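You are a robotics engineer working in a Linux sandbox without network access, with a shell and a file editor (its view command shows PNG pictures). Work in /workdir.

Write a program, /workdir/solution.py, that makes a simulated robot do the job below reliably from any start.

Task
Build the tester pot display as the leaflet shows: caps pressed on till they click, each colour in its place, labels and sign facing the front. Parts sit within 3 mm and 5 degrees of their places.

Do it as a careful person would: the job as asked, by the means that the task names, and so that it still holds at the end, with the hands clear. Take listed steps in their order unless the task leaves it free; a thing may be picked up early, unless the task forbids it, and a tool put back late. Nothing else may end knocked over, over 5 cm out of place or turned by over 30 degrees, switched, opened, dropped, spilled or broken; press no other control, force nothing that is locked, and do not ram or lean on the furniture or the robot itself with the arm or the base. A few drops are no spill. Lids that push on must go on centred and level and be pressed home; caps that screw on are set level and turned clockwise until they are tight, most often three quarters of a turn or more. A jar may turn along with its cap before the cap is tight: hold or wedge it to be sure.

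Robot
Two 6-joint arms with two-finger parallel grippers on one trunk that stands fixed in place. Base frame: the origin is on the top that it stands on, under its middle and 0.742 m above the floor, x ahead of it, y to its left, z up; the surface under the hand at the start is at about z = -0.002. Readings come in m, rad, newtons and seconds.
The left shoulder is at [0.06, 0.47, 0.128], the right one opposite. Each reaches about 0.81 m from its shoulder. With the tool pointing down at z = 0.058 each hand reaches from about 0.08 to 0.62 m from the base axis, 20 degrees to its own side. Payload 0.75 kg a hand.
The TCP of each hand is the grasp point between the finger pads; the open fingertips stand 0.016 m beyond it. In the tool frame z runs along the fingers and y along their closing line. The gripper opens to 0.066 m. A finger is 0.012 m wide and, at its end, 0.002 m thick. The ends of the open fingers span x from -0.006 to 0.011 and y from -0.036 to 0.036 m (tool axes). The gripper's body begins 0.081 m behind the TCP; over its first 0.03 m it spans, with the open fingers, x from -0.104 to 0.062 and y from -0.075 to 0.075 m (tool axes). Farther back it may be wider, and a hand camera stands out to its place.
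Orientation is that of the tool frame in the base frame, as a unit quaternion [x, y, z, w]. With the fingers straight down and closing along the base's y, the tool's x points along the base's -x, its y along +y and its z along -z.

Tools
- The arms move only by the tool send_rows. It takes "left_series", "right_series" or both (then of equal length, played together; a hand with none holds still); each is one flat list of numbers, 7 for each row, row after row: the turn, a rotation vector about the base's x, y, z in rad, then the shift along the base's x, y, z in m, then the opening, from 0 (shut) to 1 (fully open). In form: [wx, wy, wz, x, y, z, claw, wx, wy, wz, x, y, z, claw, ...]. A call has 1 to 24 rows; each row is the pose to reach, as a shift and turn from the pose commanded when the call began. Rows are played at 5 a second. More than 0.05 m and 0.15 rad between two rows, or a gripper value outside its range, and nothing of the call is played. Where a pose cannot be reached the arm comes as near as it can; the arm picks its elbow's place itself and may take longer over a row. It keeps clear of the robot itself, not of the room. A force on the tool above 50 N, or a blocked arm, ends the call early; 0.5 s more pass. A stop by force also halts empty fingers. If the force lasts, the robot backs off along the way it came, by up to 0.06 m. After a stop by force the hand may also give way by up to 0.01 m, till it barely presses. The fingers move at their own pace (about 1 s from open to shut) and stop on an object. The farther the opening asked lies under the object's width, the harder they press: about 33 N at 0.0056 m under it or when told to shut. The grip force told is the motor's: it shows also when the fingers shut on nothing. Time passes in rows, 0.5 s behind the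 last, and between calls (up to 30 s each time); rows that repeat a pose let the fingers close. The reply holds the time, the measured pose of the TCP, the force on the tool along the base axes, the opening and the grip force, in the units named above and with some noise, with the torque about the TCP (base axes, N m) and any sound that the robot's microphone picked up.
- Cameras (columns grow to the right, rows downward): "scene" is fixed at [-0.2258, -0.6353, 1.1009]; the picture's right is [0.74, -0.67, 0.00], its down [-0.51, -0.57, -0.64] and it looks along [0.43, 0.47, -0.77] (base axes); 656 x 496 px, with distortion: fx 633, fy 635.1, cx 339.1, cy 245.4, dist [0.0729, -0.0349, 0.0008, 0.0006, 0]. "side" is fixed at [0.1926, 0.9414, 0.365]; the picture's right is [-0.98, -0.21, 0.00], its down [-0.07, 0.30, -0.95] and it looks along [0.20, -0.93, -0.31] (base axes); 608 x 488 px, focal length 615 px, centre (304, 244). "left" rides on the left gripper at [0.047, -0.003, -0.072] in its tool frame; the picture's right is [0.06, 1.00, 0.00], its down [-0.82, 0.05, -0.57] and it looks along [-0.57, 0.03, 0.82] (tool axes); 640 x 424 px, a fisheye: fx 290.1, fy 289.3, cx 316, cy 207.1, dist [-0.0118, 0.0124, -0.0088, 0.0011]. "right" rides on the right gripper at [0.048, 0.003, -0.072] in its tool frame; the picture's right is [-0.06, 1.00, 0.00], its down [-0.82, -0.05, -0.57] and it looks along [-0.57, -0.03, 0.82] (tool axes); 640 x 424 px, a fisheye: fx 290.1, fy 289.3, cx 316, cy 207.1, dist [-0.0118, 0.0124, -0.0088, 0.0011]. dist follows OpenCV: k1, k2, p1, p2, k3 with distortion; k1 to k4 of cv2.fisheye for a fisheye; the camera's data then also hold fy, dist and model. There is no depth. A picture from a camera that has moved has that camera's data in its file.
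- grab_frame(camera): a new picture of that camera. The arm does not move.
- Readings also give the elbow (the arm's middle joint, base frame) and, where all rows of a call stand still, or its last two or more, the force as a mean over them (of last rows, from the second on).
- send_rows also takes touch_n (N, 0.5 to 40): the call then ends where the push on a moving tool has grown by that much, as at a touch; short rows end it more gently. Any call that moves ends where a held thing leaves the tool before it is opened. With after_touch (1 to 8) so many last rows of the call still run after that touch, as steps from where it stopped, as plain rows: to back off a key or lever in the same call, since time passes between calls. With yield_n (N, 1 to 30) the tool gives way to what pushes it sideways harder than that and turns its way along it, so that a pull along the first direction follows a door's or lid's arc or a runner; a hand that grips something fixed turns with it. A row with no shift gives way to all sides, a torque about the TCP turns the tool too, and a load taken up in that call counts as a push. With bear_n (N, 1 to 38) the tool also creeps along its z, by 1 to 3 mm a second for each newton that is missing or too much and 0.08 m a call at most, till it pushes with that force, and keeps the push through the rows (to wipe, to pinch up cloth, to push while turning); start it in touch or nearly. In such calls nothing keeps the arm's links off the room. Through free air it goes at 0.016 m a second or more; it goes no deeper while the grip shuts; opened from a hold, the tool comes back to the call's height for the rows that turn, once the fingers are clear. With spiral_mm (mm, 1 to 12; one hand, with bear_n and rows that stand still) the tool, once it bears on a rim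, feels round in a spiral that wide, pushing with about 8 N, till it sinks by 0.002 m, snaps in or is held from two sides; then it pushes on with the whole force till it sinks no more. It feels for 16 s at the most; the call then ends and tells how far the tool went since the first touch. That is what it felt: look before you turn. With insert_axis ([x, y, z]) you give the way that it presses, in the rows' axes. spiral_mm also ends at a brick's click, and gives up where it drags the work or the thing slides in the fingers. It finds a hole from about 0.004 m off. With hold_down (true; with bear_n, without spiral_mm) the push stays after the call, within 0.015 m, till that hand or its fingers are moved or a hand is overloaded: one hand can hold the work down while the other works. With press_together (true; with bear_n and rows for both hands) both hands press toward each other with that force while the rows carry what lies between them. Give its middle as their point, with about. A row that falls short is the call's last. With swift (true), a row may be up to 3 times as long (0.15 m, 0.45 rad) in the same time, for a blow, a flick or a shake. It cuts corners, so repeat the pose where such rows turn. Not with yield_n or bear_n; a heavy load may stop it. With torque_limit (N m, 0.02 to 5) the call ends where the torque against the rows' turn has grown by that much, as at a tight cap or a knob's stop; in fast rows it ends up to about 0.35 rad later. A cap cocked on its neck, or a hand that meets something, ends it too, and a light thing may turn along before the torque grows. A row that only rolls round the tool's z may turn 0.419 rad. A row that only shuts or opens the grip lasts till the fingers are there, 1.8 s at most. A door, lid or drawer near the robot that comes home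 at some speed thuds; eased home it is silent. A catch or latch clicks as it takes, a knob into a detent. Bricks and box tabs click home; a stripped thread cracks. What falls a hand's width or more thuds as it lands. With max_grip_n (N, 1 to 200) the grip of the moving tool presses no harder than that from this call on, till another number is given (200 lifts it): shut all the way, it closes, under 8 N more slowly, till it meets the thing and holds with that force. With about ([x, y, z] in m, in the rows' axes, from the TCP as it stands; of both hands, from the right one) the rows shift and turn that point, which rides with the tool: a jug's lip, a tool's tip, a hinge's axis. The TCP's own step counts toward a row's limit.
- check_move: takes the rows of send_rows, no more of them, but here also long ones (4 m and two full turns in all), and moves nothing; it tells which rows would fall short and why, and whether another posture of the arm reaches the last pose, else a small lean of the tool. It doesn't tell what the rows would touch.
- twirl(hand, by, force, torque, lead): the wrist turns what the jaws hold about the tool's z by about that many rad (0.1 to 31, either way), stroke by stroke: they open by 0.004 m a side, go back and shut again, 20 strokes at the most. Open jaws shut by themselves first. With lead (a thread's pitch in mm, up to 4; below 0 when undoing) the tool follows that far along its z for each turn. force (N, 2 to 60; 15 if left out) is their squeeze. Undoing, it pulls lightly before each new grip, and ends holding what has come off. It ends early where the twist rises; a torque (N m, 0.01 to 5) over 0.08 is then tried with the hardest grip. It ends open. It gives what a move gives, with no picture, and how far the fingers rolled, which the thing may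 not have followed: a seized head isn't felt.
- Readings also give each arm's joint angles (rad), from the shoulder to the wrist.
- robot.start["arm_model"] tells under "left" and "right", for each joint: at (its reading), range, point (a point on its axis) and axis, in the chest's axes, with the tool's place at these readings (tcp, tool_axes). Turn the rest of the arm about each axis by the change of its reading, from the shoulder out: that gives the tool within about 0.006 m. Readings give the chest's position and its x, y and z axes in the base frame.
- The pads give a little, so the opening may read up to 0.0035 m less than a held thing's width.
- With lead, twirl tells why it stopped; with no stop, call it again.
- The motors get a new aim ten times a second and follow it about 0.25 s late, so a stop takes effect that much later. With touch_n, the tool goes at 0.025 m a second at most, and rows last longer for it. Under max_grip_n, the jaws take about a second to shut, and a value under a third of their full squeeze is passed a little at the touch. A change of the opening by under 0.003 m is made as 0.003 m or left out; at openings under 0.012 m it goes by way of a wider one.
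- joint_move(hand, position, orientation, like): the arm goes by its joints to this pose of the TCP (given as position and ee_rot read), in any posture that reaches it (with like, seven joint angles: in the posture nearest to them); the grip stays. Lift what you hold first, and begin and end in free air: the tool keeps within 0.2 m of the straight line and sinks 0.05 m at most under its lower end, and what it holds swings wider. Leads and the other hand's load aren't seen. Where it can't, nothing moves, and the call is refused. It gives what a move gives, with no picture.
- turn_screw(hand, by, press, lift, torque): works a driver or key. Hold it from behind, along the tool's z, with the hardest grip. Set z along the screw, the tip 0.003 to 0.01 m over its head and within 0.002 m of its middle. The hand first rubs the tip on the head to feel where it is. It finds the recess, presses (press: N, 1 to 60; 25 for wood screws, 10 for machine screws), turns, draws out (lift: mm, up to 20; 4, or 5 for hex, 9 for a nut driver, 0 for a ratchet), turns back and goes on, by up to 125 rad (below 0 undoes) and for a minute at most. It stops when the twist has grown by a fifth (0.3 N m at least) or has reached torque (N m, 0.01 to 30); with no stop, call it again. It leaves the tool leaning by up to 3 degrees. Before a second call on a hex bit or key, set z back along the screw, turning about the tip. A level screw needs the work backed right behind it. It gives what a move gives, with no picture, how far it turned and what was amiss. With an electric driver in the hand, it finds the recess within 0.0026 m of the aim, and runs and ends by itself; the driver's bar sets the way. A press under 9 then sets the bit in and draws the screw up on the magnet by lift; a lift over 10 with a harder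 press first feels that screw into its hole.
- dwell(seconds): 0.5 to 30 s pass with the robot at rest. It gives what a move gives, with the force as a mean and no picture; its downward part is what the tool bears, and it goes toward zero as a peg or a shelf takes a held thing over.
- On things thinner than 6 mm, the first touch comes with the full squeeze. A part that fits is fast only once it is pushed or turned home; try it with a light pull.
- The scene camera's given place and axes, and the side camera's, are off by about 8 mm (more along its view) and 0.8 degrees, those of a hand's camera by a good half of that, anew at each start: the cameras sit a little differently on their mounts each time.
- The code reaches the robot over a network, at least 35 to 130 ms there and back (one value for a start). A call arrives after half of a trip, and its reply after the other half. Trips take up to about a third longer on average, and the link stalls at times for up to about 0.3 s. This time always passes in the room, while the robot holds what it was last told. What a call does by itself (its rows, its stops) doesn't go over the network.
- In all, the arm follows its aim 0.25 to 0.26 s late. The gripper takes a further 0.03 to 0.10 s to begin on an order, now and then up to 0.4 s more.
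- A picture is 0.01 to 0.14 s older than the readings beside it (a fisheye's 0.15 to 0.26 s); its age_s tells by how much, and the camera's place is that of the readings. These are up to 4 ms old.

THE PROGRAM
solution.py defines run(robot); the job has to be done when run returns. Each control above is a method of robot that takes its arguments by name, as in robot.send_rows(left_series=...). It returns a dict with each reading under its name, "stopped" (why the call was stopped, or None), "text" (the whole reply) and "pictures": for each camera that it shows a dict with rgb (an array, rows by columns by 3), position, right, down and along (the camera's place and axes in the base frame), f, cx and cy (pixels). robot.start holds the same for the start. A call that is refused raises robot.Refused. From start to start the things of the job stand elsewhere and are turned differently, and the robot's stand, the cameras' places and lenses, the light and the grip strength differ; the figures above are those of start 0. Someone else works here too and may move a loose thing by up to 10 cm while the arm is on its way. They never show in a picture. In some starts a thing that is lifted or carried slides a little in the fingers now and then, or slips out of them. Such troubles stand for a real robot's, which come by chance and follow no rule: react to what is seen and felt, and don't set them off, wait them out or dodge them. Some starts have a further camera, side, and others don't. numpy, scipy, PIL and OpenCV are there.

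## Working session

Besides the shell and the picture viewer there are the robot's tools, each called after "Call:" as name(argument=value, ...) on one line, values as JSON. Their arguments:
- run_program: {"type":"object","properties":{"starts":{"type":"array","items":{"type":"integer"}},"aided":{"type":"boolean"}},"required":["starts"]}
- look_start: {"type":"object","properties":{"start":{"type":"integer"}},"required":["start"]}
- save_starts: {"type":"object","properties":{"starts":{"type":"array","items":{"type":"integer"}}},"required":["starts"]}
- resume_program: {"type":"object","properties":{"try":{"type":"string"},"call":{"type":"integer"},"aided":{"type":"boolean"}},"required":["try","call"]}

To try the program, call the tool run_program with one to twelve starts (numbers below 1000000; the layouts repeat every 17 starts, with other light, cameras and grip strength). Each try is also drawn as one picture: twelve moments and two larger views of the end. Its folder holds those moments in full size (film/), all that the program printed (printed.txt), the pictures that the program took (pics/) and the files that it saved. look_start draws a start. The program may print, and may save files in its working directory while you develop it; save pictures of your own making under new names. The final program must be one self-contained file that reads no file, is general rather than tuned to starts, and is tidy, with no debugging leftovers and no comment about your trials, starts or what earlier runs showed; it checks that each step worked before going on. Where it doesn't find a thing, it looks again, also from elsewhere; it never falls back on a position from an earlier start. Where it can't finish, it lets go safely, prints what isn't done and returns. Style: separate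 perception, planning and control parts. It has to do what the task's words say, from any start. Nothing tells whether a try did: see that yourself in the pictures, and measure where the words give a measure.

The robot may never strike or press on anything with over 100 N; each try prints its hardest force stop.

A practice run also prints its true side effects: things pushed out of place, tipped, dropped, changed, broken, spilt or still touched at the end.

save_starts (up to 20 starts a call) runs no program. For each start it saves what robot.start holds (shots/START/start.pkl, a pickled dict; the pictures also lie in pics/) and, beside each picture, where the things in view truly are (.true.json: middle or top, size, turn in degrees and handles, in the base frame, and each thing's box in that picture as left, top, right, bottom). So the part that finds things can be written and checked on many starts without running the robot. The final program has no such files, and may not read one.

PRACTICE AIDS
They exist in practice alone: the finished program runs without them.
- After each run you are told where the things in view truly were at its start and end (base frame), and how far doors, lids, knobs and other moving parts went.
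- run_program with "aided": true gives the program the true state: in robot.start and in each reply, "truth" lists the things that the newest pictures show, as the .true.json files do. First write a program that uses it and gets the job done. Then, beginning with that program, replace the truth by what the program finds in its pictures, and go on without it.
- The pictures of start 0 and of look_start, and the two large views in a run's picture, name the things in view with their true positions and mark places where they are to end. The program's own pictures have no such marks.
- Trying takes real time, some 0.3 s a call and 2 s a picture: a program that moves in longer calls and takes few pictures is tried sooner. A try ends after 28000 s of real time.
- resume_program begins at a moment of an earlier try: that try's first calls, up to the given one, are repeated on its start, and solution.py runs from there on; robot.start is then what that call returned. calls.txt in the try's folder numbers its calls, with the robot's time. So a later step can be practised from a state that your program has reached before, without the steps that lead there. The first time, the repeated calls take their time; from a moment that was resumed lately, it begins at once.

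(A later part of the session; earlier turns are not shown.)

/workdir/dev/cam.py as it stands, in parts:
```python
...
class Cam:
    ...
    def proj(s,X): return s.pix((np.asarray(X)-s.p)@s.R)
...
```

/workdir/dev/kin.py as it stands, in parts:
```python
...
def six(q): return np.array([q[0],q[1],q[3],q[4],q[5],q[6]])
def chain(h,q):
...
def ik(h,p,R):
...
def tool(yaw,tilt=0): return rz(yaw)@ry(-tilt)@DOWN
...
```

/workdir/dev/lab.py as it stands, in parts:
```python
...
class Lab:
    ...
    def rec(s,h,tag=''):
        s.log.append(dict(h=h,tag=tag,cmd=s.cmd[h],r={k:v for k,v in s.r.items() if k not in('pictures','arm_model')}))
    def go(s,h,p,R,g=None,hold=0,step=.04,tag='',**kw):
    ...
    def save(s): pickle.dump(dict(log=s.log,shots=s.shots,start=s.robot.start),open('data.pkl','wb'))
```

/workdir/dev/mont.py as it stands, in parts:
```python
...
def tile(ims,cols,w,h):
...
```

View /workdir/view/a.png

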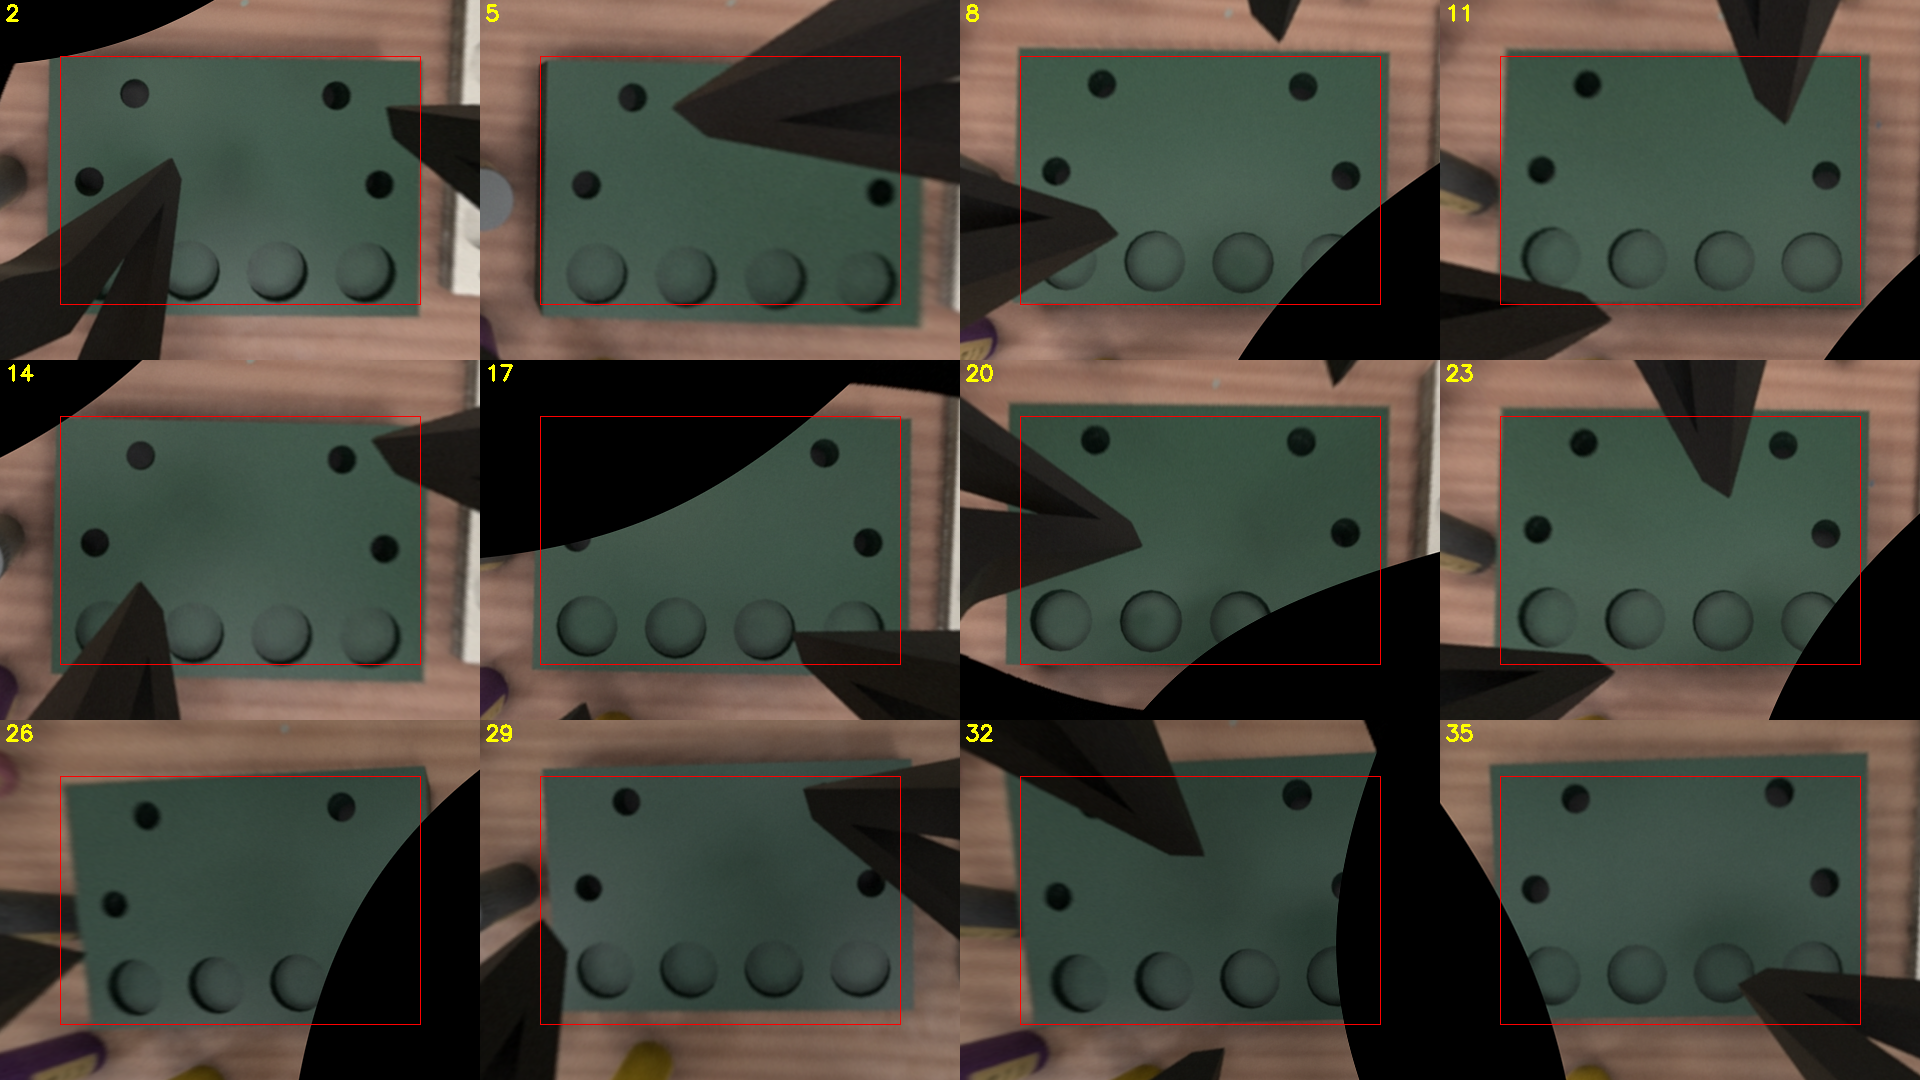

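```bash
cd /workdir; cat > dev/fit0.py <<'E'
import pickle,sys; sys.path.insert(0,'/workdir/dev')
from cam import *; from kin import *; from mont import tile
from scipy.optimize import least_squares
from scipy.ndimage import map_coordinates
G=dict(a=.032,b=.096,ry=-.064,rr=.022,sx=.106,sy=0.,lx=.074,ly=.064,hr=.0105)
def model(G):
    X=[];N=[];K=[]
    for i,(cx,cy,r) in enumerate([(-G['b'],G['ry'],G['rr']),(-G['a'],G['ry'],G['rr']),(G['a'],G['ry'],G['rr']),(G['b'],G['ry'],G['rr']),(-G['sx'],G['sy'],G['hr']),(G['sx'],G['sy'],G['hr']),(-G['lx'],G['ly'],G['hr']),(G['lx'],G['ly'],G['hr'])]):
        n=32 if i<4 else 24
        a=np.arange(n)*2*np.pi/n; d=np.c_[np.cos(a),np.sin(a),0*a]; X.append([cx,cy,0]+r*d); N.append(d); K+=[0 if i<4 else 1]*n
    for sx in(-1,1):
        t=np.linspace(-.085,.085,30); X.append(np.c_[t*0+sx*.135,t,t*0]); N.append(np.tile([sx,0,0],(30,1))); K+=[2]*30
        t=np.linspace(-.127,.127,40); X.append(np.c_[t,t*0+sx*.093,t*0]); N.append(np.tile([0,sx,0],(40,1))); K+=[2]*40
    return np.vstack(X),np.vstack(N).astype(float),np.array(K)
def fingermask(shots):
    m=np.percentile(np.array([p['rgb'].max(2) for p in shots]),90,axis=0)<68
    m=cv2.morphologyEx(m.astype(np.uint8),cv2.MORPH_OPEN,np.ones((3,3)))
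    return cv2.dilate(m,np.ones((9,9)))>0
def measure(c,gray,mask,X,N,K,rng):
    u=c.proj(X); T=np.cross([0,0,1.],N); t=c.proj(X+1e-4*T)-u; n=np.c_[t[:,1],-t[:,0]]; n/=np.linalg.norm(n,axis=1,keepdims=True)
    n*=np.sign(((c.proj(X+1e-4*N)-u)*n).sum(1))[:,None]
    s=np.arange(-rng-1,rng+1.01,.5); P=u[:,None]+s[None,:,None]*n[:,None]
    v=map_coordinates(gray,[P[...,1],P[...,0]],order=1,mode='nearest'); bad=map_coordinates(mask.astype(np.float32),[P[...,1],P[...,0]],order=0,cval=1)>0
    g=v[:,2:]-v[:,:-2]
    side=((c.p-X)*N).sum(1)>0
    g=g*np.where((K==2)&side,-1,1)[:,None]
    g[bad[:,1:-1]]=0
    i=np.clip(g.argmax(1),1,g.shape[1]-2); r=np.arange(len(i)); a,b,d=g[r,i-1],g[r,i],g[r,i+1]
    off=s[1:-1][i]+.5*np.clip(.5*(a-d)/(a-2*b+d-1e-9),-1,1)
    ok=(b>.02)&~bad[:,len(s)//2]&(abs(off)<rng-.3)&(a>0)&(d>0)
    return u+off[:,None]*n,n,ok
def fitshot(P,mask,Tp,TR,G=G):
    c=Cam(P); c.p=TR.T@(c.p-Tp); c.R=TR.T@c.R
    X,N,K=model(G); gray=cv2.GaussianBlur(np.log(P['rgb'].astype(np.float32).mean(2)+10),(0,0),.7)
    g2=cv2.GaussianBlur(gray,(0,0),2); gx=cv2.Sobel(g2,-1,1,0); gy=cv2.Sobel(g2,-1,0,1); gx[mask]=0;gy[mask]=0
    p0,R0=c.p.copy(),c.R.copy(); _,n,_=measure(c,gray,mask,X,N,K,2); best=[]
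    sg=np.where((K==2)&(((c.p-X)*N).sum(1)>0),0,1)
    for yaw in np.arange(-.08,.081,.02):
      for dz in(-.005,0,.005,.01):
        d=np.stack(np.meshgrid(np.arange(-.024,.025,.002),np.arange(-.024,.025,.002),[dz]),-1).reshape(-1,3)
        c.p=rz(yaw)@p0; c.R=rz(yaw)@R0; u=c.proj(X[None,::2]-d[:,None]).astype(np.float32)
        sc=(np.clip(cv2.remap(gx,u[...,0],u[...,1],1)*n[::2,0]+cv2.remap(gy,u[...,0],u[...,1],1)*n[::2,1],0,.3)*sg[::2]).sum(1); j=sc.argmax(); best.append((sc[j],yaw,d[j]))
    _,yaw,d=max(best,key=lambda b:b[0]); c.p=rz(yaw)@p0+d; c.R=rz(yaw)@R0
    for rng in(12,10,8,6,4,3,2,2):
        m,n,ok=measure(c,gray,mask,X,N,K,rng); p1,R1=c.p.copy(),c.R.copy()
        def f(x):
            c.p=p1+x[:3]*.001; c.R=Rot.from_rotvec(x[3:]*.005).as_matrix()@R1; return ((c.proj(X[ok])-m[ok])*n[ok]).sum(1)
        r=least_squares(f,np.zeros(6),loss='cauchy',f_scale=max(.4,rng/5)); e=f(r.x)
    return c,(m,n,ok),e
if __name__=='__main__':
    D=pickle.load(open('runs/004_start0/data.pkl','rb'))
    S=[p for p in D['shots'] if p['tag']=='base']; Tp=np.array([.322,.086,.024]);TR=rz(np.radians(-98))
    M={h:fingermask([p for p in S if p['h']==h]) for h in SIDE}; out=[]
    for i,P in enumerate(S):
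        c,(m,n,ok),e=fitshot(P,M[P['h']],Tp,TR); c0=Cam(P)
        p=TR@c.p+Tp;R=TR@c.R; out.append((P,c,m,n,ok,e))
        print(i,P['h'],ok.sum(),(abs(e)<1).sum(),'%.2f'%np.median(abs(e)),np.round((p-c0.p)*1000,1),np.round(np.degrees(Rot.from_matrix(R@c0.R.T).as_rotvec()),2),np.round(six(P['r'][P['h']+'_joint angles']),2))
    pickle.dump(out,open('dev/fit0.pkl','wb'))
E
time python3 dev/fit0.py
```

```text
0 left 177 150 0.21 [-5.6 -4.4 -3.4] [ 0.63 -1.34  1.59] [ 0.97 -0.13  1.83  0.02  0.95  0.03]
1 left 226 190 0.30 [-1.2 -0.3 -8. ] [ 0.37 -0.23  1.24] [ 0.77  0.28  1.46  0.01  1.43 -1.48]
2 left 219 169 0.39 [-0.5 -4.4 -5.5] [-0.16  0.14  0.78] [ 0.88  0.16  1.78  0.    0.76 -2.03]
3 left 209 170 0.28 [-2.9 -2.9 -7.1] [ 0.78 -0.27  0.91] [ 0.9   0.41  1.35 -0.    1.42 -2.54]
4 left 242 210 0.22 [-1.9 -4.9 -4.9] [-0.14 -0.21  0.88] [ 1.06  0.1   1.56  0.01  1.03 -1.87]
5 left 261 214 0.24 [-2.8  0.  -9.3] [ 0.43 -0.38  1.43] [ 0.6   0.09  1.48  0.01  1.61 -1.79]
6 left 214 177 0.30 [-3.3 -2.7 -3.8] [ 0.3  -1.3   1.24] [ 0.76 -0.17  2.02  0.04  0.82 -0.68]
7 left 246 209 0.25 [-5.5  2.3 -9. ] [ 0.07 -1.81  1.11] [ 1.18  0.14  1.55 -0.01  1.45  1.05]
8 left 235 198 0.33 [-7.4 -0.1 -8.8] [ 0.04 -1.71  0.88] [ 1.05  0.14  1.63 -0.02  1.12  1.68]
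9 left 299 249 0.32 [-9.9 -2.9 -6.9] [-0.05 -1.74  0.95] [ 1.06  0.04  1.72 -0.03  0.93  2.59]
10 left 261 213 0.27 [-3.2 -2.6 -7.3] [ 0.55 -0.28  1.26] [ 0.98  0.39  1.13 -0.02  1.39  2.46]
11 left 256 230 0.28 [-7.8  1.2 -8. ] [ 0.28 -1.87  1.21] [ 1.19  0.4   1.16 -0.02  1.58  1.9 ]
12 left 256 221 0.26 [-8.1  1.8 -8. ] [ 0.27 -2.47  1.24] [1.03 0.38 1.25 0.   1.53 0.61]
13 left 243 200 0.33 [-2.   0.6 -7.2] [ 0.51 -0.63  1.22] [ 0.79  0.24  1.54  0.02  1.4  -0.79]
14 left 241 197 0.28 [-0.7 -0.8 -7.7] [-0.08 -0.03  1.32] [ 0.81  0.24  1.4   0.01  1.32 -1.83]
15 left 207 151 0.48 [-4.1 -5.3 -2.4] [ 0.56 -0.99  1.62] [ 0.79  0.23  1.46 -0.02  1.02 -2.78]
16 left 211 179 0.32 [-0.4 -2.6 -8.1] [0.1  0.33 1.12] [ 0.79  0.23  1.57 -0.    1.11 -2.59]
17 left 211 181 0.24 [-2.6 -1.7 -6.7] [ 0.36 -0.51  1.03] [ 1.    0.23  1.54  0.    1.42 -1.97]
18 left 255 218 0.25 [-0.1 -0.2 -8.7] [0.46 0.03 1.19] [ 0.77  0.15  1.58  0.01  1.48 -1.51]
19 left 307 239 0.26 [-1.1 -3.5 -7.2] [-0.05 -0.37  0.92] [ 1.13 -0.04  1.94  0.01  0.77  0.55]
20 left 198 175 0.28 [-3.7 -4.3 -8.1] [ 0.2  -0.85  0.75] [ 1.01  0.05  2.01 -0.02  0.57  1.3 ]
21 left 217 186 0.36 [-7.8  1.8 -4.4] [-0.09 -1.7   1.03] [ 1.05  0.56  1.   -0.02  1.58  2.15]
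22 left 157 147 0.23 [-9.2  0.4 -7. ] [ 0.28 -2.05  1.34] [ 1.16  0.29  1.35 -0.02  1.56  2.86]
23 left 245 211 0.23 [-3.8 -0.4 -7.1] [ 0.62 -0.64  1.04] [ 1.12  0.34  1.41 -0.02  1.39  1.98]
24 left 259 222 0.31 [-8.1  1.5 -9.7] [ 0.5  -2.09  1.19] [ 1.08  0.31  1.3  -0.01  1.56  1.48]
25 left 245 198 0.31 [-3.2 -3.6 -7.4] [-0.12 -1.08  1.12] [ 1.07 -0.11  2.02  0.02  0.75  0.03]
26 right 183 163 0.27 [2.6 3.9 1.9] [ 1.16  2.49 -2.22] [1.06 0.25 1.57 0.02 0.78 0.06]
27 right 232 178 0.50 [3.9 8.3 0.2] [ 0.59  2.69 -0.87] [ 0.91  0.46  0.99  0.02  1.32 -1.31]
28 right 215 168 0.33 [  5.7   2.2 -11.8] [ 1.91  3.79 -1.46] [ 0.89  0.5   1.2   0.    0.92 -1.95]
29 right 223 188 0.26 [-3.2 -1.4 -8.3] [ 1.98  2.33 -1.5 ] [ 1.02  0.53  1.04 -0.01  1.06 -2.37]
30 right 223 183 0.30 [-2.9 -0.9 -8.2] [ 2.07  2.32 -1.49] [ 0.96  0.82  0.73 -0.01  1.08 -2.36]
31 right 202 158 0.38 [-1.8  1.9 -8.6] [ 1.98  2.94 -1.85] [ 1.03  0.6   1.07  0.01  1.14 -1.4 ]
32 right 194 171 0.34 [-0.5  4.7 -2.8] [ 0.82  2.46 -1.85] [ 1.17  0.56  1.14  0.02  1.23 -0.35]
33 right 98 84 0.34 [-15.    3.2  -8.6] [ 0.9  -5.68 -1.28] [1.03 0.7  0.93 0.01 0.96 0.83]
34 right 219 182 0.33 [ 0.1 -3.5 -4.9] [ 1.17  1.34 -1.87] [ 1.16  0.51  1.15 -0.02  1.26  1.78]
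35 right 252 210 0.29 [-7.1 -4.9 -5.8] [ 1.49  0.41 -1.03] [ 1.16  0.6   0.83 -0.02  1.32  2.43]
36 right 237 193 0.25 [ 2.3 -5.4 -5.9] [ 1.88  2.44 -1.04] [ 1.13  0.68  0.75 -0.02  1.19  2.62]
37 right 145 122 0.29 [-2.1 -7.4 -3.5] [ 1.42  1.   -1.16] [ 1.1   0.89  0.51 -0.01  1.74  1.91]
38 right 272 243 0.26 [ 1.   3.5 -2.8] [ 1.43  1.92 -2.01] [1.16 0.02 1.77 0.01 0.82 0.75]
39 right 264 217 0.33 [-3.3  2.5 -5.1] [ 1.08  1.42 -1.8 ] [ 1.1   0.47  1.19  0.02  1.49 -0.13]
40 right 186 143 0.38 [ 2.3  4.9 -6.2] [ 1.12  3.14 -0.81] [ 0.99  0.57  1.03  0.    1.18 -1.71]
41 right 151 120 0.27 [ 1.6  4.4 -6.6] [ 0.84  2.74 -0.97] [ 1.01  0.57  1.23 -0.01  0.83 -2.28]
42 right 184 151 0.35 [-2.9 -0.6 -7. ] [ 1.52  2.29 -2.16] [ 1.15  0.62  1.18 -0.01  0.83 -2.31]
43 right 236 202 0.30 [-4.6 -0.6 -8.6] [ 1.87  2.41 -1.22] [ 1.08  0.65  0.74  0.01  1.53 -1.65]
44 right 241 176 0.36 [ 0.6  2.8 -4.4] [ 1.27  2.37 -1.96] [ 0.94  0.36  1.54  0.02  1.04 -0.88]
45 right 191 171 0.29 [-0.2  1.3 -2.4] [ 0.59  1.41 -1.36] [1.09 0.84 0.49 0.01 1.81 0.4 ]
46 right 251 210 0.31 [ 6.2  0.  -4. ] [ 1.52  2.01 -2.39] [ 1.16  0.32  1.73 -0.01  0.57  1.39]
47 right 208 173 0.29 [-2.7 -3.7 -4.1] [ 1.63  0.84 -0.91] [ 1.17  0.68  0.77 -0.02  1.16  2.09]
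48 right 301 248 0.35 [-3.8 -4.2 -6.3] [ 1.43  1.11 -0.9 ] [ 1.24  0.68  0.73 -0.03  1.2   2.48]
49 right 166 141 0.37 [ 2.7 -6.8 -4.9] [ 2.16  2.3  -1.91] [ 1.18  0.66  1.12 -0.03  1.01  2.41]
50 right 190 153 0.36 [-0.2 -1.9 -3.4] [ 1.09  0.95 -1.3 ] [ 1.11  0.77  0.69 -0.    1.43  1.4 ]
51 right 208 180 0.28 [-0.3  1.4 -4.6] [ 0.91  1.92 -2.21] [1.17 0.54 1.17 0.02 1.46 0.41]
real	0m20.736s
user	0m15.150s
sys	0m7.550s
```

```bash
cd /workdir; cat > dev/fit1.py <<'E'
import sys; sys.path.insert(0,'/workdir/dev')
from fit0 import *
O=pickle.load(open('dev/fit0.pkl','rb')); O=[o for i,o in enumerate(O) if i!=33]
keys=list(G)
from scipy.sparse import lil_matrix
def f(x):
    g={k:G[k]+x[i]*.001 for i,k in enumerate(keys)}; X,N,K=model(g); X=X+np.where(K==2,x[9],0)[:,None]*N*.001; r=[]
    for j,(P,c,m,n,ok,e) in enumerate(O):
        y=x[10+6*j:16+6*j]; Y=(X[ok]-c.p-y[:3]*.001)@(Rot.from_rotvec(y[3:]*.005).as_matrix()@c.R)
        r.append(((c.pix(Y)-m[ok])*n[ok]).sum(1))
    return np.concatenate(r+[[x[9]*100]])
n=10+6*len(O); sp=lil_matrix((len(f(np.zeros(n))),n)); sp[:,:10]=1; k=0
for j,o in enumerate(O): sp[k:k+o[4].sum(),10+6*j:16+6*j]=1; k+=o[4].sum()
r=least_squares(f,np.zeros(n),jac_sparsity=sp,loss='cauchy',f_scale=.4,max_nfev=40)
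print({k:round(G[k]*1000+r.x[i],2) for i,k in enumerate(keys)},np.median(abs(r.fun)))
E
time python3 dev/fit1.py
```

```text
{'a': np.float64(31.99), 'b': np.float64(95.97), 'ry': np.float64(-63.71), 'rr': np.float64(22.02), 'sx': np.float64(105.39), 'sy': np.float64(0.44), 'lx': np.float64(73.54), 'ly': np.float64(64.66), 'hr': np.float64(10.02)} 0.26000085585348076
real	0m3.107s
user	0m5.746s
sys	0m0.095s
```

```bash
cd /workdir; sed -i 's/^G=dict.*/G=dict(a=.032,b=.096,ry=-.0637,rr=.022,sx=.1054,sy=0.0004,lx=.0735,ly=.0646,hr=.0100)/' dev/fit0.py; python3 dev/fit0.py >/dev/null; cat > dev/fit2.py <<'E'
import sys; sys.path.insert(0,'/workdir/dev')
from fit0 import *
np.set_printoptions(linewidth=200,suppress=True,precision=2)
O=pickle.load(open('dev/fit0.pkl','rb')); O=[o for i,o in enumerate(O) if i!=33]
D=pickle.load(open('runs/004_start0/data.pkl','rb'))
Tp=np.array([.322,.086,.024]);TR=rz(np.radians(-98))
def rv(R): return Rot.from_matrix(R).as_rotvec()
def ex(w): return Rot.from_rotvec(w).as_matrix()
def grav(h,q):
    t,R,p,a=chain(h,q); g=np.array([0,0,-1.])
    m=[((p[1]+p[2])/2,.8,1),((p[2]+p[3])/2,.75,2),(p[3]+R[:,2]*.08,.6,5)]
    return np.array([sum(w*np.cross(c-p[j],g)@a[j] for c,w,k in m if k>=j) for j in range(6)])*9.81
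for h in SIDE:
    S=[o for o in O if o[0]['h']==h]
    Q=[six(o[0]['r'][h+'_joint angles']) for o in S]
    # mount from reading
    mp=np.mean([fk(h,q)[1].T@(Cam(o[0]).p-fk(h,q)[0]) for o,q in zip(S,Q)],0); mR=Rot.from_matrix([fk(h,q)[1].T@Cam(o[0]).R for o,q in zip(S,Q)]).mean().as_matrix()
    print(h,mp*1000)
    def f(x,show=False):
        r=[]
        for o,q in zip(S,Q):
            g=grav(h,q); dq=x[:6]+x[12:18]*g
            p,R=fk(h,q+dq); cp=p+R@(mp+x[6:9]); cR=R@ex(x[9:12])@mR
            c=o[1]; Rb=rz(x[18])@TR; e=np.r_[(Rb@c.p+Tp+x[19:22]-cp),rv(Rb@c.R@cR.T)]
            r.append(np.r_[e[:3]/.002,e[3:]/.01])
            if show:
                J=jac(h,q); J[:3]+=np.cross(J[3:].T,cp-p).T
                L=[l for l in D['log'] if l['h']==h]; k=[i for i,l in enumerate(L) if l['r']['clock']==o[0]['r']['clock']][0]
                qc=ik(h,*L[k]['cmd']); qp=six(L[k-1]['r'][h+'_joint angles'])
                print(e[:3]*1000,np.degrees(e[3:]),'dq',np.degrees(np.linalg.solve(J,e)),'g',g[[1,2,4]],'mv',np.sign(q-qp).astype(int))
        return np.r_[np.concatenate(r),x[:6]/.05,x[6:9]/.005,x[9:12]/.008,x[12:18]/.02,x[18]/.005,x[19:22]/.0005]
    r=least_squares(f,np.zeros(22)); x=r.x
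    print('off',np.degrees(x[:6]),'mount',x[6:9]*1000,np.degrees(x[9:12]),'comp',np.degrees(x[12:18]),'base',np.degrees(x[18]),x[19:]*1000); f(x,True)
E
python3 dev/fit2.py
```

```text
left [ 46.63  -3.34 -72.71]
off [ 0.67 -0.48  0.74 -0.94  0.11  1.66] mount [0.75 2.09 9.23] [-0.07 -0.29 -0.06] comp [-0.    0.01 -0.18  0.03  0.07  0.  ] base -0.21563884244788645 [ 0.23 -0.18  0.07]
[-4.39 -2.09  2.57] [ 0.87 -0.83  0.47] dq [ 1.42 -0.11 -0.43 -2.4   0.73  2.53] g [3.43 3.07 0.22] mv [ 1 -1  1  1 -1 -1]
[ 1.38  0.58 -1.1 ] [0.02 0.27 0.12] dq [-0.24  0.26 -0.19  0.17  0.14 -0.15] g [ 5.21  2.82 -0.01] mv [-1  1 -1 -1  1 -1]
[ 0.57 -0.22 -1.19] [-0.11  0.26 -0.02] dq [-0.13  0.18 -0.07  0.45 -0.03 -0.35] g [4.69 2.88 0.2 ] mv [ 1 -1  1 -1 -1 -1]
[ 0.37 -0.76 -0.08] [-0.05  0.3  -0.05] dq [-0.06  0.22 -0.38  0.26  0.3  -0.16] g [ 5.81  2.8  -0.02] mv [ 1  1 -1 -1  1 -1]
[-0.34 -0.05  0.63] [-0.08 -0.24  0.08] dq [ 0.11 -0.09  0.07 -0.27 -0.17  0.23] g [4.62 3.06 0.2 ] mv [ 1 -1  1  1 -1  1]
[ 0.81  0.14 -1.52] [-0.01  0.2   0.07] dq [-0.13  0.2   0.02  0.12 -0.05 -0.05] g [ 4.34  2.86 -0.01] mv [-1 -1 -1 -1  1  1]
[-3.61 -0.7   1.84] [ 0.38 -1.17  0.41] dq [ 1.12 -0.69  0.49 -2.25 -0.45  2.41] g [3.13 2.96 0.21] mv [ 1 -1  1  1 -1  1]
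[-1.29  1.08 -0.48] [-0.32 -0.56 -0.04] dq [ 0.25 -0.51  0.68 -0.4  -0.68  0.26] g [4.59 2.85 0.  ] mv [ 1  1 -1 -1  1  1]
[0.29 0.14 0.81] [-0.07  0.09 -0.13] dq [-0.1  -0.01 -0.12  0.18  0.11 -0.27] g [4.66 2.92 0.11] mv [-1  0  1 -1 -1  1]
[ 0.17  0.32 -0.47] [-0.04 -0.04  0.02] dq [-0.04 -0.04  0.16 -0.01 -0.18 -0.01] g [4.28 3.02 0.21] mv [ 1 -1  1 -1 -1  1]
[0.67 0.7  0.3 ] [-0.12  0.27 -0.  ] dq [-0.19 -0.02 -0.01  0.33  0.08 -0.19] g [5.87 2.97 0.11] mv [-1  1 -1  1  1 -1]
[-2.41  1.14 -0.12] [-0.28 -0.51 -0.11] dq [ 0.33 -0.67  1.05 -0.37 -0.82  0.23] g [ 5.82  2.87 -0.  ] mv [ 1  1  1  1  1 -1]
[ 0.83 -0.34 -0.09] [ 0.1   0.09 -0.04] dq [-0.07  0.23 -0.32  0.02  0.22 -0.11] g [ 5.73  2.85 -0.01] mv [-1 -1  1  1 -1 -1]
[ 0.95  0.24 -0.78] [0.2  0.32 0.1 ] dq [-0.15  0.31 -0.25  0.08  0.32 -0.06] g [ 5.03  2.79 -0.02] mv [-1 -1  1  1 -1 -1]
[ 1.35  1.44 -1.11] [-0.    0.19  0.06] dq [-0.3   0.06  0.1   0.19 -0.02 -0.26] g [5.17 2.95 0.09] mv [ 1 -1 -1 -1 -1 -1]
[ 1.14  1.39 -1.5 ] [-0.16  0.22  0.1 ] dq [-0.28  0.02  0.23  0.38 -0.21 -0.24] g [5.23 3.05 0.2 ] mv [-1 -1  1 -1 -1 -1]
[ 1.02  0.58 -2.16] [-0.02  0.48 -0.04] dq [-0.26  0.25 -0.05  0.46  0.12 -0.42] g [5.08 2.91 0.11] mv [1 0 1 1 1 1]
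[-0.14 -0.84 -0.17] [ 0.04  0.21 -0.08] dq [ 0.02  0.18 -0.25  0.16  0.22 -0.09] g [ 4.98  2.79 -0.02] mv [ 1  1 -1  1  1  1]
[ 2.27  0.25 -0.68] [0.01 0.4  0.06] dq [-0.35  0.43 -0.47  0.25  0.34 -0.33] g [ 4.6   2.81 -0.03] mv [-1 -1  1  1  1  1]
[ 0.6  -1.03  0.7 ] [0.06 0.15 0.02] dq [-0.06  0.22 -0.4   0.17  0.3  -0.11] g [3.74 2.94 0.22] mv [ 1 -1  1  0 -1  1]
[-0.57 -1.15 -0.44] [ 0.18 -0.47 -0.14] dq [ 0.34  0.11 -0.11 -0.98 -0.09  0.76] g [4.04 2.76 0.23] mv [-1  1  1 -1 -1  1]
[-2.19  2.1   1.94] [-0.62 -0.64 -0.08] dq [ 0.16 -1.28  1.85 -0.25 -1.43  0.1 ] g [ 6.49  2.86 -0.01] mv [ 1  1 -1  0  1  1]
[-3.55  0.93  0.57] [-0.36 -1.04  0.14] dq [ 0.64 -0.84  1.2  -0.78 -1.09  0.85] g [ 5.3   2.84 -0.02] mv [ 1 -1  1  1 -1  1]
[ 0.81 -0.34  1.28] [-0.06  0.42 -0.04] dq [-0.2   0.16 -0.44  0.41  0.41 -0.32] g [5.51 2.82 0.  ] mv [-1  1  1  1 -1 -1]
[ 0.72  0.09 -0.51] [0.18 0.26 0.03] dq [-0.13  0.2  -0.17  0.14  0.25 -0.11] g [ 5.41  2.85 -0.02] mv [-1 -1 -1  1  1 -1]
[ 0.88 -0.64  0.62] [-0.02  0.09  0.12] dq [-0.12  0.15 -0.29  0.11  0.17 -0.04] g [3.37 2.92 0.22] mv [-1 -1  1  1 -1 -1]
right [ 47.17   3.13 -71.93]
off [-0.75 -0.78  0.78  2.79 -0.18  0.63] mount [-4.48 -2.57  6.97] [-0.24  0.03  0.03] comp [-0.    0.04 -0.06  0.02 -0.34  0.  ] base 0.015780312756330447 [0.27 0.57 0.17]
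[-1.56  0.59  4.01] [-0.56 -0.14 -0.22] dq [ 0.37 -0.06 -0.76 -0.93  1.23  0.98] g [5.29 3.02 0.24] mv [ 1  1 -1  1 -1 -1]
[4.35 3.92 6.74] [-1.41  0.12  0.19] dq [ 0.08  2.4  -5.24 -0.72  4.03 -0.13] g [6.22 3.02 0.17] mv [-1  1 -1 -1  1 -1]
[ 1.76 -1.01 -3.07] [ 0.43  0.38 -0.12] dq [-0.34  0.13  0.32  0.76 -0.55 -0.38] g [6.45 3.08 0.23] mv [-1  1  1 -1 -1 -1]
[-0.46 -2.42 -0.99] [ 0.48 -0.07 -0.14] dq [-0.11 -0.76  1.59  0.17 -1.27  0.04] g [6.6  3.1  0.23] mv [ 1  1 -1 -1  1 -1]
[-0.41 -1.24 -1.57] [0.36 0.21 0.03] dq [-0.11 -0.59  1.42  0.45 -0.99 -0.15] g [7.58 3.1  0.23] mv [-1  1 -1  0  1  1]
[ 0.18 -1.75 -2.03] [ 0.48  0.18 -0.11] dq [-0.21 -0.46  1.16  0.47 -1.02 -0.17] g [6.77 3.01 0.15] mv [ 1 -1  1  1  1  1]
[-1.27  0.64  1.93] [-0.42 -0.32 -0.03] dq [ 0.29  0.11 -0.53 -0.55  0.67  0.41] g [6.57 2.94 0.1 ] mv [ 1 -1  1  1  1  1]
[ 0.76 -0.71 -0.27] [ 0.06  0.02 -0.03] dq [-0.12 -0.1   0.23  0.06 -0.18 -0.1 ] g [6.37 2.96 0.1 ] mv [ 1 -1  1 -1  1  1]
[-7.24 -0.01 -0.38] [-0.17 -1.79 -0.05] dq [ 1.11 -1.29  2.35 -2.08 -1.61  0.98] g [6.79 3.02 0.18] mv [ 0  1 -1  1  1  1]
[-0.1  -1.7   0.54] [ 0.36 -0.14 -0.  ] dq [-0.07 -0.79  1.45  0.05 -1.04 -0.05] g [7.11 3.08 0.24] mv [-1  1 -1 -1 -1  1]
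[-0.3  -1.96  0.28] [ 0.24 -0.06 -0.09] dq [-0.07 -1.49  2.82  0.06 -1.58  0.05] g [ 7.49  2.83 -0.  ] mv [-1  1 -1  1  1 -1]
[-2.67  2.61  0.21] [-0.29 -0.54 -0.16] dq [ 0.8   0.22 -0.38 -1.38  0.2   1.47] g [4.16 3.04 0.24] mv [ 1 -1  1  1 -1 -1]
[-0.5  -0.37 -1.61] [ 0.05 -0.05  0.01] dq [ 0.04 -0.13  0.51 -0.02 -0.45  0.03] g [ 6.1   2.86 -0.  ] mv [-1  1 -1  1  1 -1]
[ 4.35  1.83 -0.57] [-0.33  0.67  0.72] dq [-0.46  1.2  -2.12  0.84  1.56 -1.29] g [6.7  3.03 0.17] mv [-1  1 -1 -1 -1 -1]
[ 0.26 -0.18 -2.01] [0.37 0.32 0.15] dq [-0.16  0.02  0.35  0.76 -0.51 -0.56] g [6.69 3.03 0.23] mv [ 1  0  1 -1 -1 -1]
[-0.18 -0.38 -0.61] [0.41 0.1  0.03] dq [-0.06 -0.18  0.5   0.36 -0.66 -0.18] g [6.85 3.02 0.23] mv [ 1  1 -1 -1  1 -1]
[-1.27 -2.78 -0.54] [ 0.45 -0.19 -0.09] dq [-0.03 -1.5   2.81  0.03 -1.8   0.05] g [6.85 2.92 0.1 ] mv [-1  1 -1  1  1  1]
[ 0.34 -0.22 -2.6 ] [0.06 0.3  0.11] dq [-0.14  0.21  0.17  0.38 -0.24 -0.39] g [5.6  2.8  0.09] mv [-1 -1  1  1 -1  1]
[-0.53 -1.65 -0.46] [ 0.11 -0.   -0.21] dq [-0.06 -1.31  2.57  0.05 -1.36  0.16] g [ 7.31  2.79 -0.  ] mv [ 1  1 -1 -1  1  1]
[ 0.73  1.69 -0.04] [0.08 0.28 0.12] dq [-0.1   0.35 -0.5   0.68  0.18 -0.62] g [5.37 2.78 0.23] mv [ 1 -1  1 -1 -1  1]
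[-0.26 -1.36  0.08] [ 0.24 -0.31 -0.05] dq [ 0.01 -0.7   1.32 -0.22 -0.96  0.06] g [7.11 3.09 0.24] mv [ 1  1 -1 -1  1  1]
[-0.62 -1.39  0.58] [ 0.26 -0.14  0.02] dq [ 0.02 -0.73  1.28 -0.06 -0.85  0.02] g [7.11 3.07 0.24] mv [ 1  1 -1 -1  1  1]
[ 0.83 -0.77  0.06] [0.3  0.28 0.09] dq [-0.21 -0.14  0.32  0.54 -0.35 -0.43] g [6.94 2.97 0.16] mv [-1 -1  1  1 -1 -1]
[ 0.54 -0.71 -0.2 ] [ 0.01 -0.   -0.16] dq [-0.08 -0.22  0.45 -0.02 -0.24  0.09] g [7.3  2.97 0.12] mv [-1  1 -1  1  1 -1]
[-1.05  0.26 -0.24] [ 0.07 -0.22 -0.13] dq [ 0.16 -0.12  0.22 -0.17 -0.25  0.31] g [ 6.36  2.83 -0.01] mv [ 1 -1  1  1  1 -1]
```

```bash
cd /workdir; cat > dev/fit3.py <<'E'
import sys; sys.path.insert(0,'/workdir/dev')
from fit0 import *
np.set_printoptions(linewidth=200,suppress=True,precision=2)
O=pickle.load(open('dev/fit0.pkl','rb'))
Tp=np.array([.322,.086,.024]);TR=rz(np.radians(-98))
def rv(R): return Rot.from_matrix(R).as_rotvec()
def ex(w): return Rot.from_rotvec(w).as_matrix()
def grav(h,q):
    t,R,p,a=chain(h,q); g=np.array([0,0,-1.])
    m=[((p[1]+p[2])/2,.8,1),((p[2]+p[3])/2,.75,2),(p[3]+R[:,2]*.08,.6,5)]
    return np.array([sum(w*np.cross(c-p[j],g)@a[j] for c,w,k in m if k>=j) for j in range(6)])*9.81
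X,N,K=model(G)
for h in SIDE:
    S=[o for o in O if o[0]['h']==h]; mask=fingermask([o[0] for o in S])
    Q=[six(o[0]['r'][h+'_joint angles']) for o in S]; GR=[grav(h,q) for q in Q]
    mp=np.mean([fk(h,q)[1].T@(Cam(o[0]).p-fk(h,q)[0]) for o,q in zip(S,Q)],0); mR=Rot.from_matrix([fk(h,q)[1].T@Cam(o[0]).R for o,q in zip(S,Q)]).mean().as_matrix()
    gray=[cv2.GaussianBlur(np.log(o[0]['rgb'].astype(np.float32).mean(2)+10),(0,0),.7) for o in S]
    M=[(o[2],o[3],o[4]) for o in S]; C=[Cam(o[0]) for o in S]
    def setc(x,i,extra=np.zeros(6)):
        # read pose from the picture (more digits than the joints)
        c0=Cam(S[i][0]); q=Q[i]; R0=c0.R@mR.T; p0=c0.p-R0@mp; qq=ik(h,p0,R0)
        p,R=fk(h,qq+x[:6]+x[12:18]*GR[i]+extra); Rb=rz(x[18])@TR
        C[i].p=Rb.T@(p+R@(mp+x[6:9])-Tp-x[19:22]); C[i].R=Rb.T@R@ex(x[9:12])@mR; C[i].fx=290.1*(1+x[22]); C[i].fy=289.3*(1+x[22]); return C[i]
    def res(x,i,extra=np.zeros(6)):
        m,n,ok=M[i]; return ((setc(x,i,extra).proj(X[ok])-m[ok])*n[ok]).sum(1)
    def f(x): return np.r_[np.concatenate([res(x,i) for i in range(len(S))]),x[:6]/.05,x[6:9]/.005,x[9:12]/.008,x[12:18]/.02,x[18]/.005,x[19:22]/.0005,x[22]/.002]
    x=np.zeros(23)
    for rng,fs in((6,3),(4,1),(3,.5),(3,.5)):
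        x=least_squares(f,x,loss='soft_l1',f_scale=fs,x_scale=.01,max_nfev=8).x
        M=[measure(setc(x,i),gray[i],mask,X,N,K,rng) for i in range(len(S))]
    print(h,'off',np.degrees(x[:6]),'mount',x[6:9]*1000,np.degrees(x[9:12]),'comp',np.degrees(x[12:18]),'base',np.degrees(x[18]),x[19:]*1000)
    for i in range(len(S)):
        e=res(x,i); r=least_squares(lambda d:np.r_[res(x,i,d),d/.002],np.zeros(6),loss='soft_l1',f_scale=.5,x_scale=.01)
        print(i,len(e),'%.2f %.2f'%(np.median(abs(e)),np.median(abs(r.fun[:-6]))),np.degrees(r.x),GR[i][[1,2,3,4]])
E
time python3 dev/fit3.py
```

```text
left off [ 0.84 -0.05 -0.28 -1.16  0.21  1.53] mount [0.61 2.27 9.75] [-0.13 -0.26 -0.04] comp [-0.   -0.03  0.01 -0.45  0.12  0.  ] base -0.611363808664988 [ 0.69 -2.08  0.42  0.48]
0 207 0.44 0.52 [ 0.02 -0.13 -0.   -0.07  0.11  0.  ] [ 3.43  3.07 -0.01  0.22]
1 261 0.38 0.42 [-0.03  0.04 -0.    0.05 -0.01  0.06] [ 5.21  2.82 -0.01 -0.01]
2 255 0.57 0.60 [-0.05  0.01  0.03  0.08 -0.03  0.01] [ 4.69  2.88 -0.    0.2 ]
3 239 0.45 0.40 [-0.03  0.04  0.    0.04  0.01 -0.06] [ 5.81  2.8   0.   -0.02]
4 268 0.28 0.22 [ 0.01 -0.05  0.01 -0.01  0.01  0.01] [ 4.62  3.06 -0.01  0.2 ]
5 287 0.33 0.29 [-0.04  0.14  0.02  0.12 -0.05  0.07] [ 4.34  2.86 -0.   -0.01]
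6 246 0.57 0.50 [-0.02 -0.12  0.04 -0.08  0.08  0.27] [ 3.13  2.96 -0.01  0.21]
7 240 0.31 0.30 [ 0.02 -0.05  0.02 -0.04  0.01 -0.  ] [4.59 2.85 0.   0.  ]
8 257 0.41 0.32 [ 0.05 -0.04  0.03 -0.03 -0.02 -0.05] [4.66 2.92 0.01 0.11]
9 322 0.34 0.27 [ 0.03 -0.05  0.06 -0.05 -0.02 -0.02] [4.28 3.02 0.01 0.21]
10 299 0.42 0.36 [ 0.01 -0.02  0.    0.    0.02 -0.01] [5.87 2.97 0.01 0.11]
11 284 0.37 0.31 [ 0.03 -0.03  0.   -0.03 -0.   -0.09] [ 5.82  2.87  0.01 -0.  ]
12 264 0.20 0.19 [ 0.03 -0.03  0.01 -0.05 -0.01 -0.  ] [ 5.73  2.85 -0.   -0.01]
13 274 0.45 0.40 [ 0.03 -0.03 -0.05 -0.07  0.13  0.19] [ 5.03  2.79 -0.01 -0.02]
14 275 0.46 0.36 [-0.03  0.    0.02  0.09 -0.01  0.01] [ 5.17  2.95 -0.    0.09]
15 240 0.32 0.38 [-0.06  0.01  0.   -0.01 -0.02  0.1 ] [5.23 3.05 0.01 0.2 ]
16 250 0.40 0.37 [ 0.    0.06 -0.    0.01 -0.04 -0.01] [5.08 2.91 0.   0.11]
17 221 0.37 0.23 [ 0.01  0.   -0.01  0.02  0.02  0.01] [ 4.98  2.79 -0.   -0.02]
18 295 0.36 0.35 [-0.06  0.03  0.03  0.09 -0.02  0.08] [ 4.6   2.81 -0.01 -0.03]
19 310 0.34 0.30 [-0.04  0.04 -0.03  0.06 -0.   -0.02] [ 3.74  2.94 -0.    0.22]
20 223 0.48 0.38 [ 0.04  0.03 -0.03 -0.07  0.02 -0.03] [4.04 2.76 0.   0.23]
21 251 0.49 0.49 [-0.02 -0.09  0.02  0.05 -0.01 -0.15] [ 6.49  2.86  0.01 -0.01]
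22 175 0.40 0.39 [ 0.04 -0.16  0.04 -0.03 -0.   -0.02] [ 5.3   2.84  0.01 -0.02]
23 276 0.38 0.33 [-0.01 -0.01 -0.02  0.05  0.01 -0.1 ] [5.51 2.82 0.01 0.  ]
24 274 0.50 0.27 [ 0.02  0.1   0.04 -0.02 -0.04 -0.02] [ 5.41  2.85  0.01 -0.02]
25 264 0.36 0.32 [-0.02 -0.03  0.03  0.02  0.    0.06] [ 3.37  2.92 -0.01  0.22]
right off [-0.42 -0.23  0.11  2.37 -0.05  0.73] mount [-5.24 -1.96 10.54] [-0.12  0.1   0.03] comp [ 0.   -0.02 -0.06 -1.11  0.03  0.  ] base 0.3911323898995663 [ 0.2   4.26 -0.25 -1.  ]
0 228 0.70 0.61 [-0.03 -0.14 -0.04 -0.03  0.27  0.03] [ 5.29  3.02 -0.01  0.24]
1 249 0.47 0.43 [-0.06 -0.04 -0.01  0.05  0.07  0.03] [ 6.22  3.02 -0.01  0.17]
2 261 0.60 0.57 [-0.13  0.06  0.    0.21  0.02  0.01] [ 6.45  3.08 -0.    0.23]
3 265 0.51 0.42 [ 0.05  0.04  0.04 -0.   -0.03  0.01] [6.6  3.1  0.   0.23]
4 248 0.60 0.47 [-0.14  0.09  0.    0.39 -0.03 -0.1 ] [7.58 3.1  0.   0.23]
5 244 0.70 0.59 [-0.13  0.06  0.02  0.29 -0.05 -0.13] [ 6.77  3.01 -0.01  0.15]
6 217 0.51 0.51 [-0.01 -0.03 -0.06  0.02  0.13  0.06] [ 6.57  2.94 -0.01  0.1 ]
7 91 0.82 0.92 [ 0.   -0.01  0.01 -0.06  0.02  0.03] [ 7.21  3.11 -0.    0.24]
8 248 0.32 0.32 [ 0.03  0.01 -0.02 -0.1   0.02 -0.  ] [6.37 2.96 0.01 0.1 ]
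9 285 0.34 0.35 [ 0.17 -0.01  0.   -0.28 -0.    0.01] [6.79 3.02 0.01 0.18]
10 283 0.34 0.33 [ 0.04  0.   -0.02 -0.07 -0.03 -0.1 ] [7.11 3.08 0.01 0.24]
11 184 0.57 0.40 [ 0.02 -0.01  0.01  0.01  0.01  0.03] [ 7.49  2.83  0.   -0.  ]
12 313 0.43 0.32 [ 0.01 -0.05  0.02  0.02  0.03  0.08] [ 4.16  3.04 -0.    0.24]
13 289 0.41 0.39 [ 0.01 -0.01 -0.04 -0.    0.05  0.07] [ 6.1   2.86 -0.01 -0.  ]
14 220 0.68 0.58 [-0.04  0.07  0.03  0.18 -0.07 -0.08] [ 6.7   3.03 -0.    0.17]
15 203 0.63 0.68 [-0.02  0.06 -0.    0.03 -0.03 -0.01] [6.69 3.03 0.   0.23]
16 179 0.35 0.32 [-0.01  0.02 -0.02  0.09  0.02 -0.01] [6.85 3.02 0.   0.23]
17 275 0.40 0.40 [-0.    0.01  0.01  0.01 -0.01 -0.  ] [ 6.85  2.92 -0.    0.1 ]
18 265 0.73 0.60 [-0.15  0.02  0.03  0.3   0.08 -0.06] [ 5.6   2.8  -0.01  0.09]
19 229 0.38 0.40 [ 0.01 -0.04 -0.01 -0.02  0.02  0.08] [ 7.31  2.79 -0.   -0.  ]
20 267 0.43 0.42 [-0.01  0.01 -0.03  0.05  0.04 -0.01] [5.37 2.78 0.   0.23]
21 249 0.42 0.46 [ 0.12 -0.03 -0.01 -0.17 -0.   -0.13] [7.11 3.09 0.01 0.24]
22 327 0.42 0.33 [ 0.1   0.01  0.03 -0.13  0.01 -0.08] [7.11 3.07 0.01 0.24]
23 200 0.61 0.51 [-0.03  0.02  0.02  0.07 -0.02 -0.14] [6.94 2.97 0.01 0.16]
24 214 0.44 0.30 [ 0.1  -0.02 -0.01 -0.14  0.03  0.  ] [7.3  2.97 0.   0.12]
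25 242 0.47 0.42 [-0.01  0.02 -0.05  0.04  0.04  0.09] [ 6.36  2.83 -0.01 -0.01]
real	0m5.915s
user	0m9.356s
sys	0m0.110s
```

```bash
cd /workdir; cat > solution.py <<'E'
import sys; sys.path.insert(0,'/workdir/dev')
from lab import *
def run(robot):
    L=Lab(robot)
    L.go('right',[.3,-.3,.2],tool(0))
    h='left'; p=np.array([.33,.10,.12]); R=tool(-.8)
    L.go(h,p,R,tag='a')
    for i in range(4): L.r=robot.dwell(seconds=1.); L.rec(h,'dwell')
    st=list(range(1,7))+list(range(5,-7,-1))+list(range(-5,1))
    u=np.array([.27,-.37,0]);u/=np.linalg.norm(u); v=np.cross([0,0,1],u); z=np.array([0,0,1.])
    for n,a in(('rad',u),('tan',v),('z',z)):
        for k in st: L.go(h,p+a*k*.002,R,tag=n)
    for n,a in(('wrad',u),('wtan',v),('wz',z)):
        for k in st: L.go(h,p,Rot.from_rotvec(a*k*.01).as_matrix()@R,tag=n)
    L.save()
E
cat > dev/t2.py <<'E'
import pickle,sys; sys.path.insert(0,'dev')
from kin import *
np.set_printoptions(linewidth=200,suppress=True,precision=1)
D=pickle.load(open(sys.argv[1]+'/data.pkl','rb'))
u=np.array([.27,-.37,0]);u/=np.linalg.norm(u); v=np.cross([0,0,1],u); B=np.array([u,v,[0,0,1]])
p0,R0=D['log'][1]['cmd']
for l in D['log'][1:]:
    h=l['h']; r=l['r']; qc=ik(h,*l['cmd']); p=np.array(r[h+'_position']); R=Rot.from_quat(r[h+'_ee_rot']).as_matrix(); q=six(r[h+'_joint angles'])
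    f=lambda a:' '.join('%5.1f'%x for x in a)
    print('%5s'%l['tag'],'%5.1f'%(np.r_[B@(l['cmd'][0]-p0)*1000,B@Rot.from_matrix(l['cmd'][1]@R0.T).as_rotvec()*1000].sum()),'|',f(B@(p-p0)*1000),'|',' '.join('%3.0f'%x for x in B@Rot.from_matrix(R@R0.T).as_rotvec()*1000),'|',' '.join('%3.0f'%x for x in (q-qc)*1000),'|',' '.join('%3.0f'%x for x in B@r[h+'_contact_force']))
E
```

```text
(no output)
```

Call:
run_program(starts=[0])

```text
start 0: the program ran to its end; ended at 120 s after 150 calls; force stops 0; side effects: none; picture: runs/005_start0/film.png
truly, at the start (base frame, m): display base middle [0.322, 0.086, 0.011], turned -98.0 degrees; short post middle [0.143, -0.366, 0.036], turned 31.0 degrees; short post middle [0.473, -0.057, 0.036], turned 98.0 degrees; long post middle [0.355, -0.324, 0.069], turned -112.0 degrees; long post middle [0.411, -0.346, 0.069], turned -112.0 degrees; long shelf middle [0.324, -0.128, 0.003], turned 170.0 degrees; short shelf middle [0.303, -0.21, 0.003], turned -8.0 degrees; sign arch middle [0.545, 0.35, 0.046], turned -100.0 degrees; header sign middle [0.621, -0.274, 0.038], turned -107.0 degrees; red tester pot middle [0.41, 0.379, 0.024], turned 64.0 degrees; orange tester pot middle [0.49, 0.446, 0.024], turned -126.0 degrees; yellow tester pot middle [0.177, 0.186, 0.024], turned -88.0 degrees; green tester pot middle [0.407, 0.455, 0.024], turned -134.0 degrees; teal tester pot middle [0.293, 0.471, 0.024], turned -67.0 degrees; blue tester pot middle [0.518, 0.142, 0.024], turned -165.0 degrees; purple tester pot middle [0.226, 0.288, 0.024], turned -66.0 degrees
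truly, at the end (base frame, m): display base middle [0.322, 0.086, 0.011], turned -98.0 degrees; short post middle [0.143, -0.366, 0.036], turned 31.0 degrees; short post middle [0.473, -0.057, 0.036], turned 98.0 degrees; long post middle [0.355, -0.324, 0.069], turned -112.0 degrees; long post middle [0.411, -0.346, 0.069], turned -112.0 degrees; long shelf middle [0.324, -0.128, 0.003], turned 170.0 degrees; short shelf middle [0.303, -0.21, 0.003], turned -8.0 degrees; sign arch middle [0.545, 0.35, 0.046], turned -100.0 degrees; header sign middle [0.621, -0.274, 0.038], turned -107.0 degrees; red tester pot middle [0.41, 0.379, 0.024], turned 64.0 degrees; orange tester pot middle [0.49, 0.446, 0.024], turned -126.0 degrees; yellow tester pot middle [0.177, 0.186, 0.024], turned -88.0 degrees; green tester pot middle [0.407, 0.455, 0.024], turned -134.0 degrees; teal tester pot middle [0.293, 0.471, 0.024], turned -67.0 degrees; blue tester pot middle [0.518, 0.142, 0.024], turned -165.0 degrees; purple tester pot middle [0.226, 0.288, 0.024], turned -66.0 degrees
```

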